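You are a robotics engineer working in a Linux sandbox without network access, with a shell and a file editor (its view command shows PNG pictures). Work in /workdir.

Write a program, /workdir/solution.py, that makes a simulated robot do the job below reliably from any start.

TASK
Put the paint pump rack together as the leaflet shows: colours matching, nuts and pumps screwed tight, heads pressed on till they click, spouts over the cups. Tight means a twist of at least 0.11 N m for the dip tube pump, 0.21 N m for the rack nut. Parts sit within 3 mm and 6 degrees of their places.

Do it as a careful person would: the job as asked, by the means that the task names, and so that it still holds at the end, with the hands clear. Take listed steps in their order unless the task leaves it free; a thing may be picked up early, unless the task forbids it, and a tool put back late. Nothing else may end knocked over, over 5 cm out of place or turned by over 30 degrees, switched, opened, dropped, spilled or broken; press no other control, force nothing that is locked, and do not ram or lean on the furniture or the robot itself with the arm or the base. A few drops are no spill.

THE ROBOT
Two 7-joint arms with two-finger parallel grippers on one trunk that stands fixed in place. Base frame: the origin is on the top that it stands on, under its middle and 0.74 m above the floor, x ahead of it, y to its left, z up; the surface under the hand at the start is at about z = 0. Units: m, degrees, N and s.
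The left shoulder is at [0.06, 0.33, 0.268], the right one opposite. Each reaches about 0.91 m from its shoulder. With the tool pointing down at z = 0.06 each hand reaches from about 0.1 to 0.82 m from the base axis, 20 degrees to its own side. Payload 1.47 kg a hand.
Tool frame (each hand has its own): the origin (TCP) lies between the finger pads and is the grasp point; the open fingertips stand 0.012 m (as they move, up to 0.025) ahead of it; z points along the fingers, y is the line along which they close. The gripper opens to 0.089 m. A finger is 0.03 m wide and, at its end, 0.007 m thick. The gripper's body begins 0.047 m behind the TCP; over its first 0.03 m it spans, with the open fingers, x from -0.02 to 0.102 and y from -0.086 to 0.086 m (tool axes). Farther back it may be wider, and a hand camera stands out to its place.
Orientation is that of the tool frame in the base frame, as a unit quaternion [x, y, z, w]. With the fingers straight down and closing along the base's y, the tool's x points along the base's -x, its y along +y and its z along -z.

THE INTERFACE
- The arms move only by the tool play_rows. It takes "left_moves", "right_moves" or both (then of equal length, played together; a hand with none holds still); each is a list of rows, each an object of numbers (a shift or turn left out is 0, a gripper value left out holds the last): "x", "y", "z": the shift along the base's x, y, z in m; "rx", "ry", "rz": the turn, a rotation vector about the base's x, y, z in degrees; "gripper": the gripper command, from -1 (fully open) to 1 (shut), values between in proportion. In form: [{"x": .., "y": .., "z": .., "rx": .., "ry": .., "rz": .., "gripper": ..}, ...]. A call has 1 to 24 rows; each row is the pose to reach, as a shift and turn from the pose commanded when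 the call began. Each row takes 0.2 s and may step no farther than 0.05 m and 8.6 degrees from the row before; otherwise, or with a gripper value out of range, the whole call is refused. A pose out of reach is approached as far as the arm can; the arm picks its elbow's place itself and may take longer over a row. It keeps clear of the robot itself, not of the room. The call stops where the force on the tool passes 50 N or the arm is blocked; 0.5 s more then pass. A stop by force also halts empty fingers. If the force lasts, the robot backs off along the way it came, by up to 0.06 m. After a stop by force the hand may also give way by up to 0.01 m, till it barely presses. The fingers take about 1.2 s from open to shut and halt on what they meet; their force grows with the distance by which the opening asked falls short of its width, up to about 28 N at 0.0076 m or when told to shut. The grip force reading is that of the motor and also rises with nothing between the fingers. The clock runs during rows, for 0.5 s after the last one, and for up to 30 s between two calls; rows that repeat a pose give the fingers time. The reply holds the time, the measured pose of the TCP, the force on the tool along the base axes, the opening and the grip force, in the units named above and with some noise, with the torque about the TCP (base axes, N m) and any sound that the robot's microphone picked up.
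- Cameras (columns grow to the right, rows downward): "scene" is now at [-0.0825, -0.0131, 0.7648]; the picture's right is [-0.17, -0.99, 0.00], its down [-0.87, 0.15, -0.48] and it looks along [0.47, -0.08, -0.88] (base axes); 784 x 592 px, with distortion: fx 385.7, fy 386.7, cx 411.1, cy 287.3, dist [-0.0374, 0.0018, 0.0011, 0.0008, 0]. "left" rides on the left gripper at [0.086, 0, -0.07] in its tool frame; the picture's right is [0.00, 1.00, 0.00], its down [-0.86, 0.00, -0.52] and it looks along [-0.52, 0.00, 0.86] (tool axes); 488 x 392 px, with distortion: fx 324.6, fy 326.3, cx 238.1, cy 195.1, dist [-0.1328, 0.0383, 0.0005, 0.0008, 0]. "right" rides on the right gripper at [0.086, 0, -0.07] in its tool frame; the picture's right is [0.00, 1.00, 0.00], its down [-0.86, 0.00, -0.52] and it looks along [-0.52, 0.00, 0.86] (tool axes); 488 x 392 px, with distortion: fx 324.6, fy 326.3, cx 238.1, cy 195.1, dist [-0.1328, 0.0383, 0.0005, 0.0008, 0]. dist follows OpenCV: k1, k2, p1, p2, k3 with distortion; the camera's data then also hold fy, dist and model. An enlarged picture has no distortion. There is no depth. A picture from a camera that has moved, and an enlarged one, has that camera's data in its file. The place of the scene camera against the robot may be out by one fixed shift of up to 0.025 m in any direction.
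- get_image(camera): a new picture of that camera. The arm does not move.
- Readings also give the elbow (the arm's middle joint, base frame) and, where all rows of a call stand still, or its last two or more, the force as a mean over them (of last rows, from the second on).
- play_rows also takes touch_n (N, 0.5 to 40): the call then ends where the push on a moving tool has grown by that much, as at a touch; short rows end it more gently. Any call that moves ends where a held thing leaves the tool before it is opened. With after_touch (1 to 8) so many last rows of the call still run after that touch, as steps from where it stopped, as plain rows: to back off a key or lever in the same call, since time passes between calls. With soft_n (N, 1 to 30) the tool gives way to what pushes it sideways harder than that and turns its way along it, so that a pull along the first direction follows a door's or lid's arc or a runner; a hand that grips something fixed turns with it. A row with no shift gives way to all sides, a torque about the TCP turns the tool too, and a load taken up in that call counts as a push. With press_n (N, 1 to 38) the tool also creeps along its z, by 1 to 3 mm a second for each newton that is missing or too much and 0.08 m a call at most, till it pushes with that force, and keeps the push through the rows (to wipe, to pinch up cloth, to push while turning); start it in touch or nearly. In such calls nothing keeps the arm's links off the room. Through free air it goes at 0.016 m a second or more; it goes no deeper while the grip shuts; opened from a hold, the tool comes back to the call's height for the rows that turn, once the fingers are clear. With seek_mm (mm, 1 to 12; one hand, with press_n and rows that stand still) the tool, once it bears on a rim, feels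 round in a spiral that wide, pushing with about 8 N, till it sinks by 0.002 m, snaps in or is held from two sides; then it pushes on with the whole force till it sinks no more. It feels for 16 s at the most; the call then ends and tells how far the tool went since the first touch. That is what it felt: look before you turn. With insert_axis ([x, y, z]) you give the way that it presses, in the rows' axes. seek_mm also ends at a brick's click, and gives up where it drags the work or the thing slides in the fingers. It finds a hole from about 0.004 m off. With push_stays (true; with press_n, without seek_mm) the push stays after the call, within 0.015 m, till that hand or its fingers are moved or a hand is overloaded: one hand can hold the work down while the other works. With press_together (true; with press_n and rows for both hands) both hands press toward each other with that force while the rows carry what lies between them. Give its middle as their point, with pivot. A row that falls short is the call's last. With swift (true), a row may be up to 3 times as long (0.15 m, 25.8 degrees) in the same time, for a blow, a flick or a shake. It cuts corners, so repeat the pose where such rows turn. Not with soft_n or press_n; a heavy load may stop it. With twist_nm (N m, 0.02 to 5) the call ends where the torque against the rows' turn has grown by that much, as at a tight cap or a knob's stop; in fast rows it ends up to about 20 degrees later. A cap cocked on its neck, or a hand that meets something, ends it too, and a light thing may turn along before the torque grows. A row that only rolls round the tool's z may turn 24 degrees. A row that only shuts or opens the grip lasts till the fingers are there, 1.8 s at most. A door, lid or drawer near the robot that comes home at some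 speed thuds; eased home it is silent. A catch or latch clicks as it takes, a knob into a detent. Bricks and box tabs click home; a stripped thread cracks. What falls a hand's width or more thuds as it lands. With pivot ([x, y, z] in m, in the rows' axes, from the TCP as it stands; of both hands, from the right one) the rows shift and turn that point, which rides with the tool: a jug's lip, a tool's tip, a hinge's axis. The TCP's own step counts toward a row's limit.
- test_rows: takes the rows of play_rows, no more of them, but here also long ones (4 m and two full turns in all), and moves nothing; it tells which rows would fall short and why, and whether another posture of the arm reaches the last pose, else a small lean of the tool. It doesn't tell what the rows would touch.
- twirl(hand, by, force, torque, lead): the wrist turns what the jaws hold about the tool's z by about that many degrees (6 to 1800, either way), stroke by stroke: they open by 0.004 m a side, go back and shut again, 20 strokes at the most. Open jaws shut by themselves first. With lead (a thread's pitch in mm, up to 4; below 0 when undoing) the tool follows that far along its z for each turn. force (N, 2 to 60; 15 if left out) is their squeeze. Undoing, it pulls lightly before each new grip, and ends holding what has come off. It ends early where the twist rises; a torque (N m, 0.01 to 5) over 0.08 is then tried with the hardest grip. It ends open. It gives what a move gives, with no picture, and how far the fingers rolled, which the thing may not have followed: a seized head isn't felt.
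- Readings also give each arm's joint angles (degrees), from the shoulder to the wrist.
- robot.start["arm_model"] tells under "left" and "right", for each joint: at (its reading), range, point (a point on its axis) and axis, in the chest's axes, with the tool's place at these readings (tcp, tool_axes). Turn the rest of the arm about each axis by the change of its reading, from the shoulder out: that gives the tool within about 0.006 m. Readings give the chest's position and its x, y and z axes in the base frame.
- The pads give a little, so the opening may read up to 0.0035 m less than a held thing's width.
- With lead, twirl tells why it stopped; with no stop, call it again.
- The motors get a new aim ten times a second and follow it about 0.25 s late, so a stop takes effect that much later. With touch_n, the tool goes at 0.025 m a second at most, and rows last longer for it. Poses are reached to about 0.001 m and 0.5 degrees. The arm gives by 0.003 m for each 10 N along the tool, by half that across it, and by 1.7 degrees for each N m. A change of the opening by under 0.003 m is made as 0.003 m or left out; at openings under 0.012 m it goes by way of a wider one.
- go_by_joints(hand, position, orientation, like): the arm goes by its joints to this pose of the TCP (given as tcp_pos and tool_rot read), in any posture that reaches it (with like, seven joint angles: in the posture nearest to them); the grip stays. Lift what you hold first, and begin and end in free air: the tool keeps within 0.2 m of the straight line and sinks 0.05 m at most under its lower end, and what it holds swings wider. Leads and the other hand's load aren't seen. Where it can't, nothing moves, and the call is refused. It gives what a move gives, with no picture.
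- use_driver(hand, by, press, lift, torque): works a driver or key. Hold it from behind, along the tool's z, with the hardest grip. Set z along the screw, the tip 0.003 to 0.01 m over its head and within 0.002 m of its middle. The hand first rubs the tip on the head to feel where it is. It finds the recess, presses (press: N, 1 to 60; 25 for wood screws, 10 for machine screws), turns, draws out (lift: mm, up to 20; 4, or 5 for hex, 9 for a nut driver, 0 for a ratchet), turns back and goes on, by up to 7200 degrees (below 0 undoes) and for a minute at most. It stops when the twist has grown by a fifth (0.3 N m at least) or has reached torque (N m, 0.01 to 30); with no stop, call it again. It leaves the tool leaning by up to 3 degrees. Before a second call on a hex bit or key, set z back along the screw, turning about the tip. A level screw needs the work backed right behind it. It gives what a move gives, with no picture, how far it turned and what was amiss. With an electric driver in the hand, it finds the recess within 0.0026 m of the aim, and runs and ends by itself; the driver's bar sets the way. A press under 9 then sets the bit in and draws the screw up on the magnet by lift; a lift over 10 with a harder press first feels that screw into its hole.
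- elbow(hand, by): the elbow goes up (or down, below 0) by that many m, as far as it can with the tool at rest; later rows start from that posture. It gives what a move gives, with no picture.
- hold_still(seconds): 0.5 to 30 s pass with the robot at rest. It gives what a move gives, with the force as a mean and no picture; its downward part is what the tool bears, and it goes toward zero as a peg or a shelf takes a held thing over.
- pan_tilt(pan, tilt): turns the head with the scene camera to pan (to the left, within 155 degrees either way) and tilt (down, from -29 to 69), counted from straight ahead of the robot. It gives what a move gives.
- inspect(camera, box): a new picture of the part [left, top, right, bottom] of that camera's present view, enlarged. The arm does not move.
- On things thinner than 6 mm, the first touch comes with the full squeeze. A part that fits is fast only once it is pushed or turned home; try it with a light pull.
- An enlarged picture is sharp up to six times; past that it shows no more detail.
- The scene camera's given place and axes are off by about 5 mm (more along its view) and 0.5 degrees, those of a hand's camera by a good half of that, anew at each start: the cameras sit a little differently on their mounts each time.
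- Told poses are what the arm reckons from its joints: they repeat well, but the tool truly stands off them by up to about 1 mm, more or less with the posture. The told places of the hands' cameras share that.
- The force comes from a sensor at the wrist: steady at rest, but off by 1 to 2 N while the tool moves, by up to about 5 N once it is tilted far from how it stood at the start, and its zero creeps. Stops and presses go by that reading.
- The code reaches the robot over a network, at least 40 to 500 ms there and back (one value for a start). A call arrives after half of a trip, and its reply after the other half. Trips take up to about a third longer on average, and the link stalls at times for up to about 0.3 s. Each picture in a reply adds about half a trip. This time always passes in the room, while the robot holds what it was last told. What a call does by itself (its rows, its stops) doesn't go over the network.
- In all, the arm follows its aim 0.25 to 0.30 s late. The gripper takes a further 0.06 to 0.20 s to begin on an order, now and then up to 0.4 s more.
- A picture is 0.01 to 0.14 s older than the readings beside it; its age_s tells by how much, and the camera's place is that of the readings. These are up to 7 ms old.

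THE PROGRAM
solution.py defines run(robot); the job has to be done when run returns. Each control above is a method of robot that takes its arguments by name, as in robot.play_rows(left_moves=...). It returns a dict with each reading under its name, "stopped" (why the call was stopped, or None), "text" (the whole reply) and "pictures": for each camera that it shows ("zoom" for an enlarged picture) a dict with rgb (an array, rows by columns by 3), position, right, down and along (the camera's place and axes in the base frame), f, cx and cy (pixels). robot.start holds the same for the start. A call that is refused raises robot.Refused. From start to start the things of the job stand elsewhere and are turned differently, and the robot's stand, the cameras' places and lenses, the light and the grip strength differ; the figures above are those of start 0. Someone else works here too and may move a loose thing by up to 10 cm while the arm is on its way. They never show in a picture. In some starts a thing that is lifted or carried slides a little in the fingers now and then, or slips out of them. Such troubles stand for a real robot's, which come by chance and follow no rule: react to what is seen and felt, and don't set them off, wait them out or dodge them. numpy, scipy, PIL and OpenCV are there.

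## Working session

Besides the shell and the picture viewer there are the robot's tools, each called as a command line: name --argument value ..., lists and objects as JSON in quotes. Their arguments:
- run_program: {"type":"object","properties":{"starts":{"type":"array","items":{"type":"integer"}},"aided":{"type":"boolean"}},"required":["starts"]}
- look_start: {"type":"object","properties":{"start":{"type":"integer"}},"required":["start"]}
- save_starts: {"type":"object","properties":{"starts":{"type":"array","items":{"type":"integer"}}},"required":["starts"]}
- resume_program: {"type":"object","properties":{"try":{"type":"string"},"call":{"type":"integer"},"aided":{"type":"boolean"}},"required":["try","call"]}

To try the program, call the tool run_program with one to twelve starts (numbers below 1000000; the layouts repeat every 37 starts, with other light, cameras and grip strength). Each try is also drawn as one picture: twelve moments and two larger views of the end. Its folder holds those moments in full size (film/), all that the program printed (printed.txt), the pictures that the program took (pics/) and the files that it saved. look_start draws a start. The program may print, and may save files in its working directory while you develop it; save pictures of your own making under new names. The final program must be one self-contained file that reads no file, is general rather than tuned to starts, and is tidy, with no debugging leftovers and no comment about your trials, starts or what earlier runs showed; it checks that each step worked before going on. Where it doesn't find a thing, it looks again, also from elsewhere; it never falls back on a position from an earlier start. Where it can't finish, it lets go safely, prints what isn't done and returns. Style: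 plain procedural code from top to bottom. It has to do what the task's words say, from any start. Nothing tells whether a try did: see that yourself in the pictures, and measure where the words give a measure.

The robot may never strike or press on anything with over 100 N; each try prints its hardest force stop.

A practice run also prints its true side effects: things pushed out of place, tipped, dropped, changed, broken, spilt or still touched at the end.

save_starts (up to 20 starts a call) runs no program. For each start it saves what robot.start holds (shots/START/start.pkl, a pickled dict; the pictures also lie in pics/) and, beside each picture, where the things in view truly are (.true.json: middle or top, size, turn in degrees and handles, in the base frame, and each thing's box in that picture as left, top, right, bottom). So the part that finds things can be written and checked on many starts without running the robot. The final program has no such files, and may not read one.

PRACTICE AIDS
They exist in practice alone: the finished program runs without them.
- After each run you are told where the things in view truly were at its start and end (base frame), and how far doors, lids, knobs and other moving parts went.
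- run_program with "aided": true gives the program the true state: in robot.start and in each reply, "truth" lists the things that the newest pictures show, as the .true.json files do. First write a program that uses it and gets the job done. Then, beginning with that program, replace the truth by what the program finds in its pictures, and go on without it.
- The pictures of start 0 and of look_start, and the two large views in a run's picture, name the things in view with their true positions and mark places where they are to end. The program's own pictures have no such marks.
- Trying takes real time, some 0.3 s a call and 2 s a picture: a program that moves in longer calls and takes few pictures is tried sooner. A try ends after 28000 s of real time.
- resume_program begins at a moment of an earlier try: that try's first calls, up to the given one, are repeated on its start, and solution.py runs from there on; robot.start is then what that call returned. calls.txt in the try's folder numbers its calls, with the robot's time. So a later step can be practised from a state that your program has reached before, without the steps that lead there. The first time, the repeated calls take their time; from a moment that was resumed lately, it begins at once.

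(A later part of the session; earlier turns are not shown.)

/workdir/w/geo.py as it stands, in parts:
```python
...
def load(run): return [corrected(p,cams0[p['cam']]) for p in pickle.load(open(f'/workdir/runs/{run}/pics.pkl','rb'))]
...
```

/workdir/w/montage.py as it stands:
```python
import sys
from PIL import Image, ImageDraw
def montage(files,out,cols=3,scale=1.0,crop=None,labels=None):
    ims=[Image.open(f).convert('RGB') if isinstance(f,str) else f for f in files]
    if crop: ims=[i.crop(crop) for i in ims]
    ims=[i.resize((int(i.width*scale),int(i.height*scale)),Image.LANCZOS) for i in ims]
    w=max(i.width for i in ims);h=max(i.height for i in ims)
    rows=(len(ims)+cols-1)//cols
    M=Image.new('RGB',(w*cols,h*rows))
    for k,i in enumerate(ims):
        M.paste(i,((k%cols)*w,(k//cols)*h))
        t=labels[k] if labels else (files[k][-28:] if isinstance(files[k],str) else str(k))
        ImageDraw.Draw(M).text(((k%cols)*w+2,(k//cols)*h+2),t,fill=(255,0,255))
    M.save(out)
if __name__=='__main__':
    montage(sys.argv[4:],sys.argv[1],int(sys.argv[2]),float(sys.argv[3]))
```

run_program --starts '[38,78,116,156,201,246,287,325,364]' --aided true

```text
start 38: the program ran to its end; ended at 59 s after 42 calls; force stops 0; side effects: none; picture: runs/015_start38/film.png
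truly, at the start (base frame, m): pump rack base middle [0.436, -0.07, 0.066], turned -92.0 degrees; square bottle middle [0.5, 0.179, 0.061], turned 67.0 degrees; drip cup middle [0.245, 0.217, 0.02], turned -17.0 degrees; square bottle middle [0.296, 0.379, 0.061], turned -69.0 degrees; drip cup middle [0.162, 0.065, 0.02], turned 96.0 degrees; square bottle middle [0.343, 0.216, 0.061], turned -24.0 degrees; drip cup middle [0.224, 0.138, 0.02], turned 71.0 degrees; neck plate middle [0.31, -0.065, 0.004], turned -92.0 degrees; dip tube pump middle [0.377, -0.286, 0.017], turned -146.0 degrees; pump head middle [0.33, -0.387, 0.014], turned 91.0 degrees; dip tube pump middle [0.511, -0.514, 0.019], turned -121.0 degrees; pump head middle [0.192, -0.14, 0.014], turned 148.0 degrees; dip tube pump middle [0.322, -0.213, 0.027], turned 37.0 degrees; pump head middle [0.541, -0.407, 0.014], turned 152.0 degrees; rack nut middle [0.099, -0.002, 0.01], turned -9.0 degrees; rack nut middle [0.109, -0.077, 0.01], turned 125.0 degrees
truly, at the end (base frame, m): pump rack base middle [0.436, -0.07, 0.066], turned -92.0 degrees; square bottle middle [0.5, 0.179, 0.061], turned 67.0 degrees; drip cup middle [0.245, 0.217, 0.02], turned -17.0 degrees; square bottle middle [0.296, 0.379, 0.061], turned -69.0 degrees; drip cup middle [0.162, 0.065, 0.02], turned 96.0 degrees; square bottle middle [0.343, 0.216, 0.061], turned -24.0 degrees; drip cup middle [0.224, 0.138, 0.02], turned 71.0 degrees; neck plate middle [0.31, -0.065, 0.004], turned -92.0 degrees; dip tube pump middle [0.377, -0.286, 0.017], turned -146.0 degrees; pump head middle [0.33, -0.387, 0.014], turned 91.0 degrees; dip tube pump middle [0.511, -0.514, 0.019], turned -121.0 degrees; pump head middle [0.192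, -0.14, 0.014], turned 148.0 degrees; dip tube pump middle [0.322, -0.213, 0.027], turned 37.0 degrees; rack nut middle [0.099, -0.002, 0.01], turned -9.0 degrees; rack nut middle [0.109, -0.077, 0.01], turned 125.0 degrees; drying stand middle [0.458, -0.386, 0.054], turned -92.0 degrees
18 49

start 78: the program ran to its end; ended at 85 s after 46 calls; force stops 0; side effects: none; picture: runs/015_start78/film.png
truly, at the start (base frame, m): pump rack base middle [0.412, 0.189, 0.066], turned -96.0 degrees; square bottle middle [0.448, 0.632, 0.061], turned -142.0 degrees; drip cup middle [0.185, 0.385, 0.02], turned 103.0 degrees; square bottle middle [0.248, 0.532, 0.061], turned 147.0 degrees; drip cup middle [0.313, 0.445, 0.02], turned -119.0 degrees; square bottle middle [0.4, 0.489, 0.061], turned 132.0 degrees; drip cup middle [0.252, 0.361, 0.02], turned -161.0 degrees; neck plate middle [0.271, 0.147, 0.004], turned -88.0 degrees; dip tube pump middle [0.156, -0.162, 0.019], turned -50.0 degrees; pump head middle [0.247, -0.281, 0.014], turned -99.0 degrees; dip tube pump middle [0.327, -0.282, 0.019], turned -121.0 degrees; pump head middle [0.177, -0.089, 0.014], turned -96.0 degrees; dip tube pump middle [0.225, -0.166, 0.017], turned -37.0 degrees; pump head middle [0.16, 0.002, 0.014], turned -133.0 degrees; rack nut middle [0.173, 0.282, 0.01], turned 50.0 degrees; rack nut middle [0.481, -0.033, 0.01], turned -147.0 degrees
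truly, at the end (base frame, m): pump rack base middle [0.412, 0.189, 0.066], turned -96.0 degrees; square bottle middle [0.448, 0.632, 0.061], turned -142.0 degrees; drip cup middle [0.185, 0.385, 0.02], turned 103.0 degrees; square bottle middle [0.248, 0.532, 0.061], turned 147.0 degrees; drip cup middle [0.313, 0.445, 0.02], turned -119.0 degrees; square bottle middle [0.4, 0.489, 0.061], turned 132.0 degrees; drip cup middle [0.252, 0.361, 0.02], turned -161.0 degrees; neck plate middle [0.271, 0.147, 0.004], turned -88.0 degrees; dip tube pump middle [0.156, -0.162, 0.019], turned -50.0 degrees; pump head middle [0.247, -0.281, 0.014], turned -99.0 degrees; dip tube pump middle [0.327, -0.282, 0.019], turned -121.0 degrees; pump head middle [0.177, -0.089, 0.014], turned -96.0 degrees; dip tube pump middle [0.225, -0.166, 0.017], turned -37.0 degrees; pump head middle [0.16, 0.002, 0.014], turned -133.0 degrees; rack nut middle [0.173, 0.282, 0.01], turned 50.0 degrees; rack nut middle [0.481, -0.033, 0.01], turned -147.0 degrees
16 60

start 116: the program ran to its end; ended at 78 s after 43 calls; force stops 0; side effects: none; picture: runs/015_start116/film.png
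truly, at the start (base frame, m): pump rack base middle [0.39, 0.05, 0.066], turned -90.0 degrees; square bottle middle [0.482, 0.465, 0.061], turned -40.0 degrees; drip cup middle [0.443, 0.289, 0.02], turned 60.0 degrees; square bottle middle [0.57, 0.342, 0.061], turned 137.0 degrees; drip cup middle [0.318, 0.428, 0.02], turned -50.0 degrees; square bottle middle [0.324, 0.346, 0.061], turned -122.0 degrees; drip cup middle [0.095, 0.037, 0.02], turned -119.0 degrees; neck plate middle [0.234, -0.007, 0.004], turned -98.0 degrees; dip tube pump middle [0.4, -0.432, 0.019], turned 38.0 degrees; pump head middle [0.109, -0.19, 0.014], turned 64.0 degrees; dip tube pump middle [0.475, -0.422, 0.019], turned 52.0 degrees; pump head middle [0.135, -0.052, 0.014], turned -176.0 degrees; dip tube pump middle [0.252, -0.121, 0.019], turned 12.0 degrees; pump head middle [0.234, -0.254, 0.014], turned -158.0 degrees; rack nut middle [0.149, 0.216, 0.01], turned 154.0 degrees; rack nut middle [0.369, -0.257, 0.01], turned -58.0 degrees
truly, at the end (base frame, m): pump rack base middle [0.39, 0.05, 0.066], turned -90.0 degrees; square bottle middle [0.482, 0.465, 0.061], turned -40.0 degrees; drip cup middle [0.443, 0.289, 0.02], turned 60.0 degrees; square bottle middle [0.57, 0.342, 0.061], turned 137.0 degrees; drip cup middle [0.318, 0.428, 0.02], turned -50.0 degrees; square bottle middle [0.324, 0.346, 0.061], turned -122.0 degrees; drip cup middle [0.095, 0.037, 0.02], turned -119.0 degrees; neck plate middle [0.234, -0.007, 0.004], turned -98.0 degrees; dip tube pump middle [0.4, -0.432, 0.019], turned 38.0 degrees; pump head middle [0.109, -0.19, 0.014], turned 64.0 degrees; dip tube pump middle [0.475, -0.422, 0.019], turned 52.0 degrees; pump head middle [0.135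, -0.052, 0.014], turned -176.0 degrees; dip tube pump middle [0.252, -0.121, 0.019], turned 12.0 degrees; pump head middle [0.234, -0.254, 0.014], turned -158.0 degrees; rack nut middle [0.149, 0.216, 0.01], turned 154.0 degrees; rack nut middle [0.369, -0.257, 0.01], turned -58.0 degrees
16 57

start 156: the program ran to its end; ended at 69 s after 40 calls; force stops 0; side effects: none; picture: runs/015_start156/film.png
truly, at the start (base frame, m): pump rack base middle [0.383, -0.048, 0.066], turned -90.0 degrees; square bottle middle [0.468, 0.252, 0.061], turned -18.0 degrees; drip cup middle [0.246, 0.247, 0.02], turned -13.0 degrees; square bottle middle [0.616, 0.354, 0.061], turned 61.0 degrees; drip cup middle [0.348, 0.319, 0.02], turned 89.0 degrees; square bottle middle [0.47, 0.412, 0.061], turned 11.0 degrees; drip cup middle [0.155, 0.212, 0.02], turned 115.0 degrees; neck plate middle [0.179, -0.019, 0.004], turned 63.0 degrees; dip tube pump middle [0.317, -0.564, 0.019], turned -32.0 degrees; pump head middle [0.326, -0.446, 0.014], turned 132.0 degrees; dip tube pump middle [0.26, -0.507, 0.019], turned 26.0 degrees; pump head middle [0.218, -0.263, 0.014], turned 107.0 degrees; dip tube pump middle [0.273, -0.148, 0.019], turned 136.0 degrees; pump head middle [0.547, -0.522, 0.014], turned -104.0 degrees; rack nut middle [0.504, -0.02, 0.01], turned -141.0 degrees; rack nut middle [0.289, -0.325, 0.01], turned -70.0 degrees
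truly, at the end (base frame, m): pump rack base middle [0.383, -0.048, 0.066], turned -90.0 degrees; square bottle middle [0.468, 0.252, 0.061], turned -18.0 degrees; drip cup middle [0.246, 0.247, 0.02], turned -13.0 degrees; square bottle middle [0.616, 0.354, 0.061], turned 61.0 degrees; drip cup middle [0.348, 0.319, 0.02], turned 89.0 degrees; square bottle middle [0.47, 0.412, 0.061], turned 11.0 degrees; drip cup middle [0.155, 0.212, 0.02], turned 115.0 degrees; neck plate middle [0.179, -0.019, 0.004], turned 63.0 degrees; dip tube pump middle [0.317, -0.564, 0.019], turned -32.0 degrees; pump head middle [0.326, -0.446, 0.014], turned 132.0 degrees; dip tube pump middle [0.26, -0.507, 0.019], turned 26.0 degrees; pump head middle [0.218, -0.263, 0.014], turned 107.0 degrees; dip tube pump middle [0.273, -0.148, 0.019], turned 136.0 degrees; pump head middle [0.547, -0.522, 0.014], turned -104.0 degrees; rack nut middle [0.504, -0.02, 0.01], turned -141.0 degrees; rack nut middle [0.289, -0.325, 0.01], turned -70.0 degrees
16 55

start 201: the program ran to its end; ended at 64 s after 43 calls; force stops 0; side effects: none; picture: runs/015_start201/film.png
truly, at the start (base frame, m): pump rack base middle [0.41, 0.05, 0.066], turned -93.0 degrees; square bottle middle [0.555, 0.281, 0.061], turned 109.0 degrees; drip cup middle [0.367, 0.366, 0.02], turned -24.0 degrees; square bottle middle [0.468, 0.369, 0.061], turned 56.0 degrees; drip cup middle [0.197, 0.274, 0.02], turned 83.0 degrees; square bottle middle [0.331, 0.518, 0.061], turned -16.0 degrees; drip cup middle [0.102, 0.087, 0.02], turned 9.0 degrees; neck plate middle [0.29, 0.117, 0.004], turned -92.0 degrees; dip tube pump middle [0.216, -0.322, 0.019], turned 123.0 degrees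; pump head middle [0.33, -0.317, 0.014], turned 180.0 degrees; dip tube pump middle [0.471, -0.338, 0.019], turned -173.0 degrees; pump head middle [0.197, -0.103, 0.014], turned 78.0 degrees; dip tube pump middle [0.252, 0.009, 0.018], turned 30.0 degrees; pump head middle [0.561, -0.272, 0.014], turned 84.0 degrees; rack nut middle [0.204, 0.045, 0.01], turned -148.0 degrees; rack nut middle [0.177, -0.18, 0.01], turned 133.0 degrees
truly, at the end (base frame, m): pump rack base middle [0.41, 0.05, 0.066], turned -93.0 degrees; square bottle middle [0.555, 0.281, 0.061], turned 109.0 degrees; drip cup middle [0.367, 0.366, 0.02], turned -24.0 degrees; square bottle middle [0.468, 0.369, 0.061], turned 56.0 degrees; drip cup middle [0.197, 0.274, 0.02], turned 83.0 degrees; square bottle middle [0.331, 0.518, 0.061], turned -16.0 degrees; drip cup middle [0.102, 0.087, 0.02], turned 9.0 degrees; neck plate middle [0.29, 0.117, 0.004], turned -92.0 degrees; dip tube pump middle [0.216, -0.322, 0.019], turned 123.0 degrees; pump head middle [0.33, -0.317, 0.014], turned 180.0 degrees; dip tube pump middle [0.471, -0.338, 0.019], turned -173.0 degrees; pump head middle [0.197, -0.103, 0.014], turned 78.0 degrees; dip tube pump middle [0.252, 0.009, 0.018], turned 30.0 degrees; pump head middle [0.561, -0.272, 0.014], turned 84.0 degrees; rack nut middle [0.204, 0.045, 0.01], turned -148.0 degrees; rack nut middle [0.177, -0.18, 0.01], turned 133.0 degrees
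16 50

start 246: the program ran to its end; ended at 67 s after 41 calls; force stops 0; side effects: none; picture: runs/015_start246/film.png
truly, at the start (base frame, m): pump rack base middle [0.418, -0.009, 0.066], turned -95.0 degrees; square bottle middle [0.063, 0.123, 0.061], turned 117.0 degrees; drip cup middle [0.142, 0.149, 0.02], turned 22.0 degrees; square bottle middle [0.58, 0.315, 0.061], turned -75.0 degrees; drip cup middle [0.11, -0.01, 0.02], turned 95.0 degrees; square bottle middle [0.225, 0.279, 0.061], turned 69.0 degrees; drip cup middle [0.139, 0.063, 0.02], turned 12.0 degrees; neck plate middle [0.267, -0.052, 0.004], turned -96.0 degrees; dip tube pump middle [0.247, -0.418, 0.019], turned 76.0 degrees; pump head middle [0.057, -0.144, 0.014], turned -41.0 degrees; dip tube pump middle [0.398, -0.322, 0.019], turned 22.0 degrees; pump head middle [0.229, -0.343, 0.014], turned 152.0 degrees; dip tube pump middle [0.225, -0.079, 0.027], turned 179.0 degrees; pump head middle [0.143, -0.137, 0.014], turned -148.0 degrees; rack nut middle [0.377, 0.286, 0.01], turned -133.0 degrees; rack nut middle [0.436, -0.534, 0.01], turned 38.0 degrees
truly, at the end (base frame, m): pump rack base middle [0.418, -0.009, 0.066], turned -95.0 degrees; square bottle middle [0.063, 0.123, 0.061], turned 117.0 degrees; drip cup middle [0.142, 0.149, 0.02], turned 22.0 degrees; square bottle middle [0.58, 0.315, 0.061], turned -75.0 degrees; drip cup middle [0.11, -0.01, 0.02], turned 95.0 degrees; square bottle middle [0.225, 0.279, 0.061], turned 69.0 degrees; drip cup middle [0.139, 0.063, 0.02], turned 12.0 degrees; neck plate middle [0.267, -0.052, 0.004], turned -96.0 degrees; dip tube pump middle [0.247, -0.418, 0.019], turned 76.0 degrees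; pump head middle [0.057, -0.144, 0.014], turned -41.0 degrees; dip tube pump middle [0.398, -0.322, 0.019], turned 22.0 degrees; pump head middle [0.229, -0.343, 0.014], turned 152.0 degrees; dip tube pump middle [0.225, -0.079, 0.027], turned 179.0 degrees; pump head middle [0.143, -0.137, 0.014], turned -148.0 degrees; rack nut middle [0.377, 0.286, 0.01], turned -133.0 degrees; rack nut middle [0.436, -0.534, 0.01], turned 38.0 degrees
16 50

start 287: the program ran to its end; ended at 70 s after 44 calls; force stops 0; side effects: none; picture: runs/015_start287/film.png
truly, at the start (base frame, m): pump rack base middle [0.376, 0.115, 0.066], turned -94.0 degrees; square bottle middle [0.538, 0.492, 0.061], turned 120.0 degrees; drip cup middle [0.074, 0.158, 0.02], turned -148.0 degrees; square bottle middle [0.413, 0.371, 0.061], turned -18.0 degrees; drip cup middle [0.419, 0.626, 0.02], turned -96.0 degrees; square bottle middle [0.3, 0.548, 0.061], turned -159.0 degrees; drip cup middle [0.224, 0.374, 0.02], turned 41.0 degrees; neck plate middle [0.239, 0.147, 0.004], turned -94.0 degrees; dip tube pump middle [0.383, -0.348, 0.019], turned 161.0 degrees; pump head middle [0.282, -0.282, 0.014], turned 102.0 degrees; dip tube pump middle [0.349, -0.105, 0.015], turned -47.0 degrees; pump head middle [0.607, -0.187, 0.014], turned 43.0 degrees; dip tube pump middle [0.251, -0.07, 0.015], turned 65.0 degrees; pump head middle [0.197, -0.188, 0.014], turned 31.0 degrees; rack nut middle [0.312, 0.341, 0.01], turned -85.0 degrees; rack nut middle [0.565, -0.088, 0.01], turned 156.0 degrees
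truly, at the end (base frame, m): pump rack base middle [0.376, 0.115, 0.066], turned -94.0 degrees; square bottle middle [0.538, 0.492, 0.061], turned 120.0 degrees; drip cup middle [0.074, 0.158, 0.02], turned -148.0 degrees; square bottle middle [0.413, 0.371, 0.061], turned -18.0 degrees; drip cup middle [0.419, 0.626, 0.02], turned -96.0 degrees; square bottle middle [0.3, 0.548, 0.061], turned -159.0 degrees; drip cup middle [0.224, 0.374, 0.02], turned 41.0 degrees; neck plate middle [0.239, 0.147, 0.004], turned -94.0 degrees; dip tube pump middle [0.383, -0.348, 0.019], turned 161.0 degrees; pump head middle [0.282, -0.282, 0.014], turned 102.0 degrees; dip tube pump middle [0.349, -0.105, 0.015], turned -47.0 degrees; pump head middle [0.607, -0.187, 0.014], turned 43.0 degrees; dip tube pump middle [0.251, -0.07, 0.015], turned 65.0 degrees; pump head middle [0.197, -0.188, 0.014], turned 31.0 degrees; rack nut middle [0.312, 0.341, 0.01], turned -85.0 degrees; rack nut middle [0.565, -0.088, 0.01], turned 156.0 degrees
16 55

start 325: the program ran to its end; ended at 62 s after 43 calls; force stops 0; side effects: none; picture: runs/015_start325/film.png
truly, at the start (base frame, m): pump rack base middle [0.348, 0.051, 0.066], turned -88.0 degrees; square bottle middle [0.291, 0.502, 0.061], turned -80.0 degrees; drip cup middle [0.287, 0.333, 0.02], turned -148.0 degrees; square bottle middle [0.468, 0.342, 0.061], turned -173.0 degrees; drip cup middle [0.102, 0.112, 0.02], turned 130.0 degrees; square bottle middle [0.392, 0.527, 0.061], turned 2.0 degrees; drip cup middle [0.187, 0.369, 0.02], turned -9.0 degrees; neck plate middle [0.228, 0.111, 0.004], turned -92.0 degrees; dip tube pump middle [0.231, -0.016, 0.016], turned -107.0 degrees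; pump head middle [0.608, -0.323, 0.014], turned 14.0 degrees; dip tube pump middle [0.292, -0.459, 0.015], turned 19.0 degrees; pump head middle [0.236, -0.261, 0.014], turned 15.0 degrees; dip tube pump middle [0.23, -0.106, 0.019], turned -23.0 degrees; pump head middle [0.101, -0.144, 0.014], turned 177.0 degrees; rack nut middle [0.387, 0.295, 0.01], turned -86.0 degrees; rack nut middle [0.081, -0.024, 0.01], turned 130.0 degrees
truly, at the end (base frame, m): pump rack base middle [0.348, 0.051, 0.066], turned -88.0 degrees; square bottle middle [0.291, 0.502, 0.061], turned -80.0 degrees; drip cup middle [0.287, 0.333, 0.02], turned -148.0 degrees; square bottle middle [0.468, 0.342, 0.061], turned -173.0 degrees; drip cup middle [0.102, 0.112, 0.02], turned 130.0 degrees; square bottle middle [0.392, 0.527, 0.061], turned 2.0 degrees; drip cup middle [0.187, 0.369, 0.02], turned -9.0 degrees; neck plate middle [0.228, 0.111, 0.004], turned -92.0 degrees; dip tube pump middle [0.231, -0.016, 0.016], turned -107.0 degrees; pump head middle [0.608, -0.323, 0.014], turned 14.0 degrees; dip tube pump middle [0.292, -0.459, 0.015], turned 19.0 degrees; pump head middle [0.236, -0.261, 0.014], turned 15.0 degrees; dip tube pump middle [0.23, -0.106, 0.019], turned -23.0 degrees; pump head middle [0.101, -0.144, 0.014], turned 177.0 degrees; rack nut middle [0.387, 0.295, 0.01], turned -86.0 degrees; rack nut middle [0.081, -0.024, 0.01], turned 130.0 degrees
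16 52

start 364: the program ran to its end; ended at 67 s after 43 calls; force stops 0; side effects: none; picture: runs/015_start364/film.png
truly, at the start (base frame, m): pump rack base middle [0.405, 0.047, 0.066], turned -88.0 degrees; square bottle middle [0.432, 0.501, 0.061], turned -83.0 degrees; drip cup middle [0.345, 0.294, 0.02], turned 147.0 degrees; square bottle middle [0.276, 0.388, 0.061], turned 158.0 degrees; square bottle middle [0.071, 0.216, 0.061], turned -65.0 degrees; drip cup middle [0.164, 0.243, 0.02], turned -129.0 degrees; neck plate middle [0.262, 0.101, 0.004], turned -95.0 degrees; dip tube pump middle [0.402, -0.396, 0.019], turned 4.0 degrees; pump head middle [0.151, -0.062, 0.014], turned -20.0 degrees; dip tube pump middle [0.233, -0.335, 0.015], turned -58.0 degrees; pump head middle [0.063, -0.136, 0.014], turned 11.0 degrees; dip tube pump middle [0.256, 0.076, 0.027], turned 57.0 degrees; pump head middle [0.216, -0.189, 0.014], turned 77.0 degrees; rack nut middle [0.43, 0.299, 0.01], turned 74.0 degrees; rack nut middle [0.225, -0.127, 0.01], turned 37.0 degrees; leaflet middle [0.618, 0.057, 0.133], turned -90.0 degrees
truly, at the end (base frame, m): pump rack base middle [0.405, 0.047, 0.066], turned -88.0 degrees; square bottle middle [0.432, 0.501, 0.061], turned -83.0 degrees; drip cup middle [0.345, 0.294, 0.02], turned 147.0 degrees; square bottle middle [0.276, 0.388, 0.061], turned 158.0 degrees; drip cup middle [0.22, 0.469, 0.02], turned 166.0 degrees; square bottle middle [0.071, 0.216, 0.061], turned -65.0 degrees; drip cup middle [0.164, 0.243, 0.02], turned -129.0 degrees; neck plate middle [0.262, 0.101, 0.004], turned -95.0 degrees; dip tube pump middle [0.402, -0.396, 0.019], turned 4.0 degrees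; pump head middle [0.151, -0.062, 0.014], turned -20.0 degrees; dip tube pump middle [0.233, -0.335, 0.015], turned -58.0 degrees; pump head middle [0.063, -0.136, 0.014], turned 11.0 degrees; dip tube pump middle [0.256, 0.076, 0.027], turned 57.0 degrees; pump head middle [0.216, -0.189, 0.014], turned 77.0 degrees; rack nut middle [0.43, 0.299, 0.01], turned 74.0 degrees; rack nut middle [0.225, -0.127, 0.01], turned 37.0 degrees
17 54
```

```bash
cd /workdir; python3 - <<'E'
import pickle,glob,sys
sys.path.insert(0,'w')
from montage import montage
from PIL import Image
ims=[];lab=[]
for d in sorted(glob.glob('runs/01[45]_*')):
    P=pickle.load(open(d+'/pics.pkl','rb'))
    ims.append(Image.fromarray(P[8]['rgb']));lab.append(d[5:])
montage(ims,'w/m.png',4,0.9,labels=lab)
E
```

```text
(no output)
```

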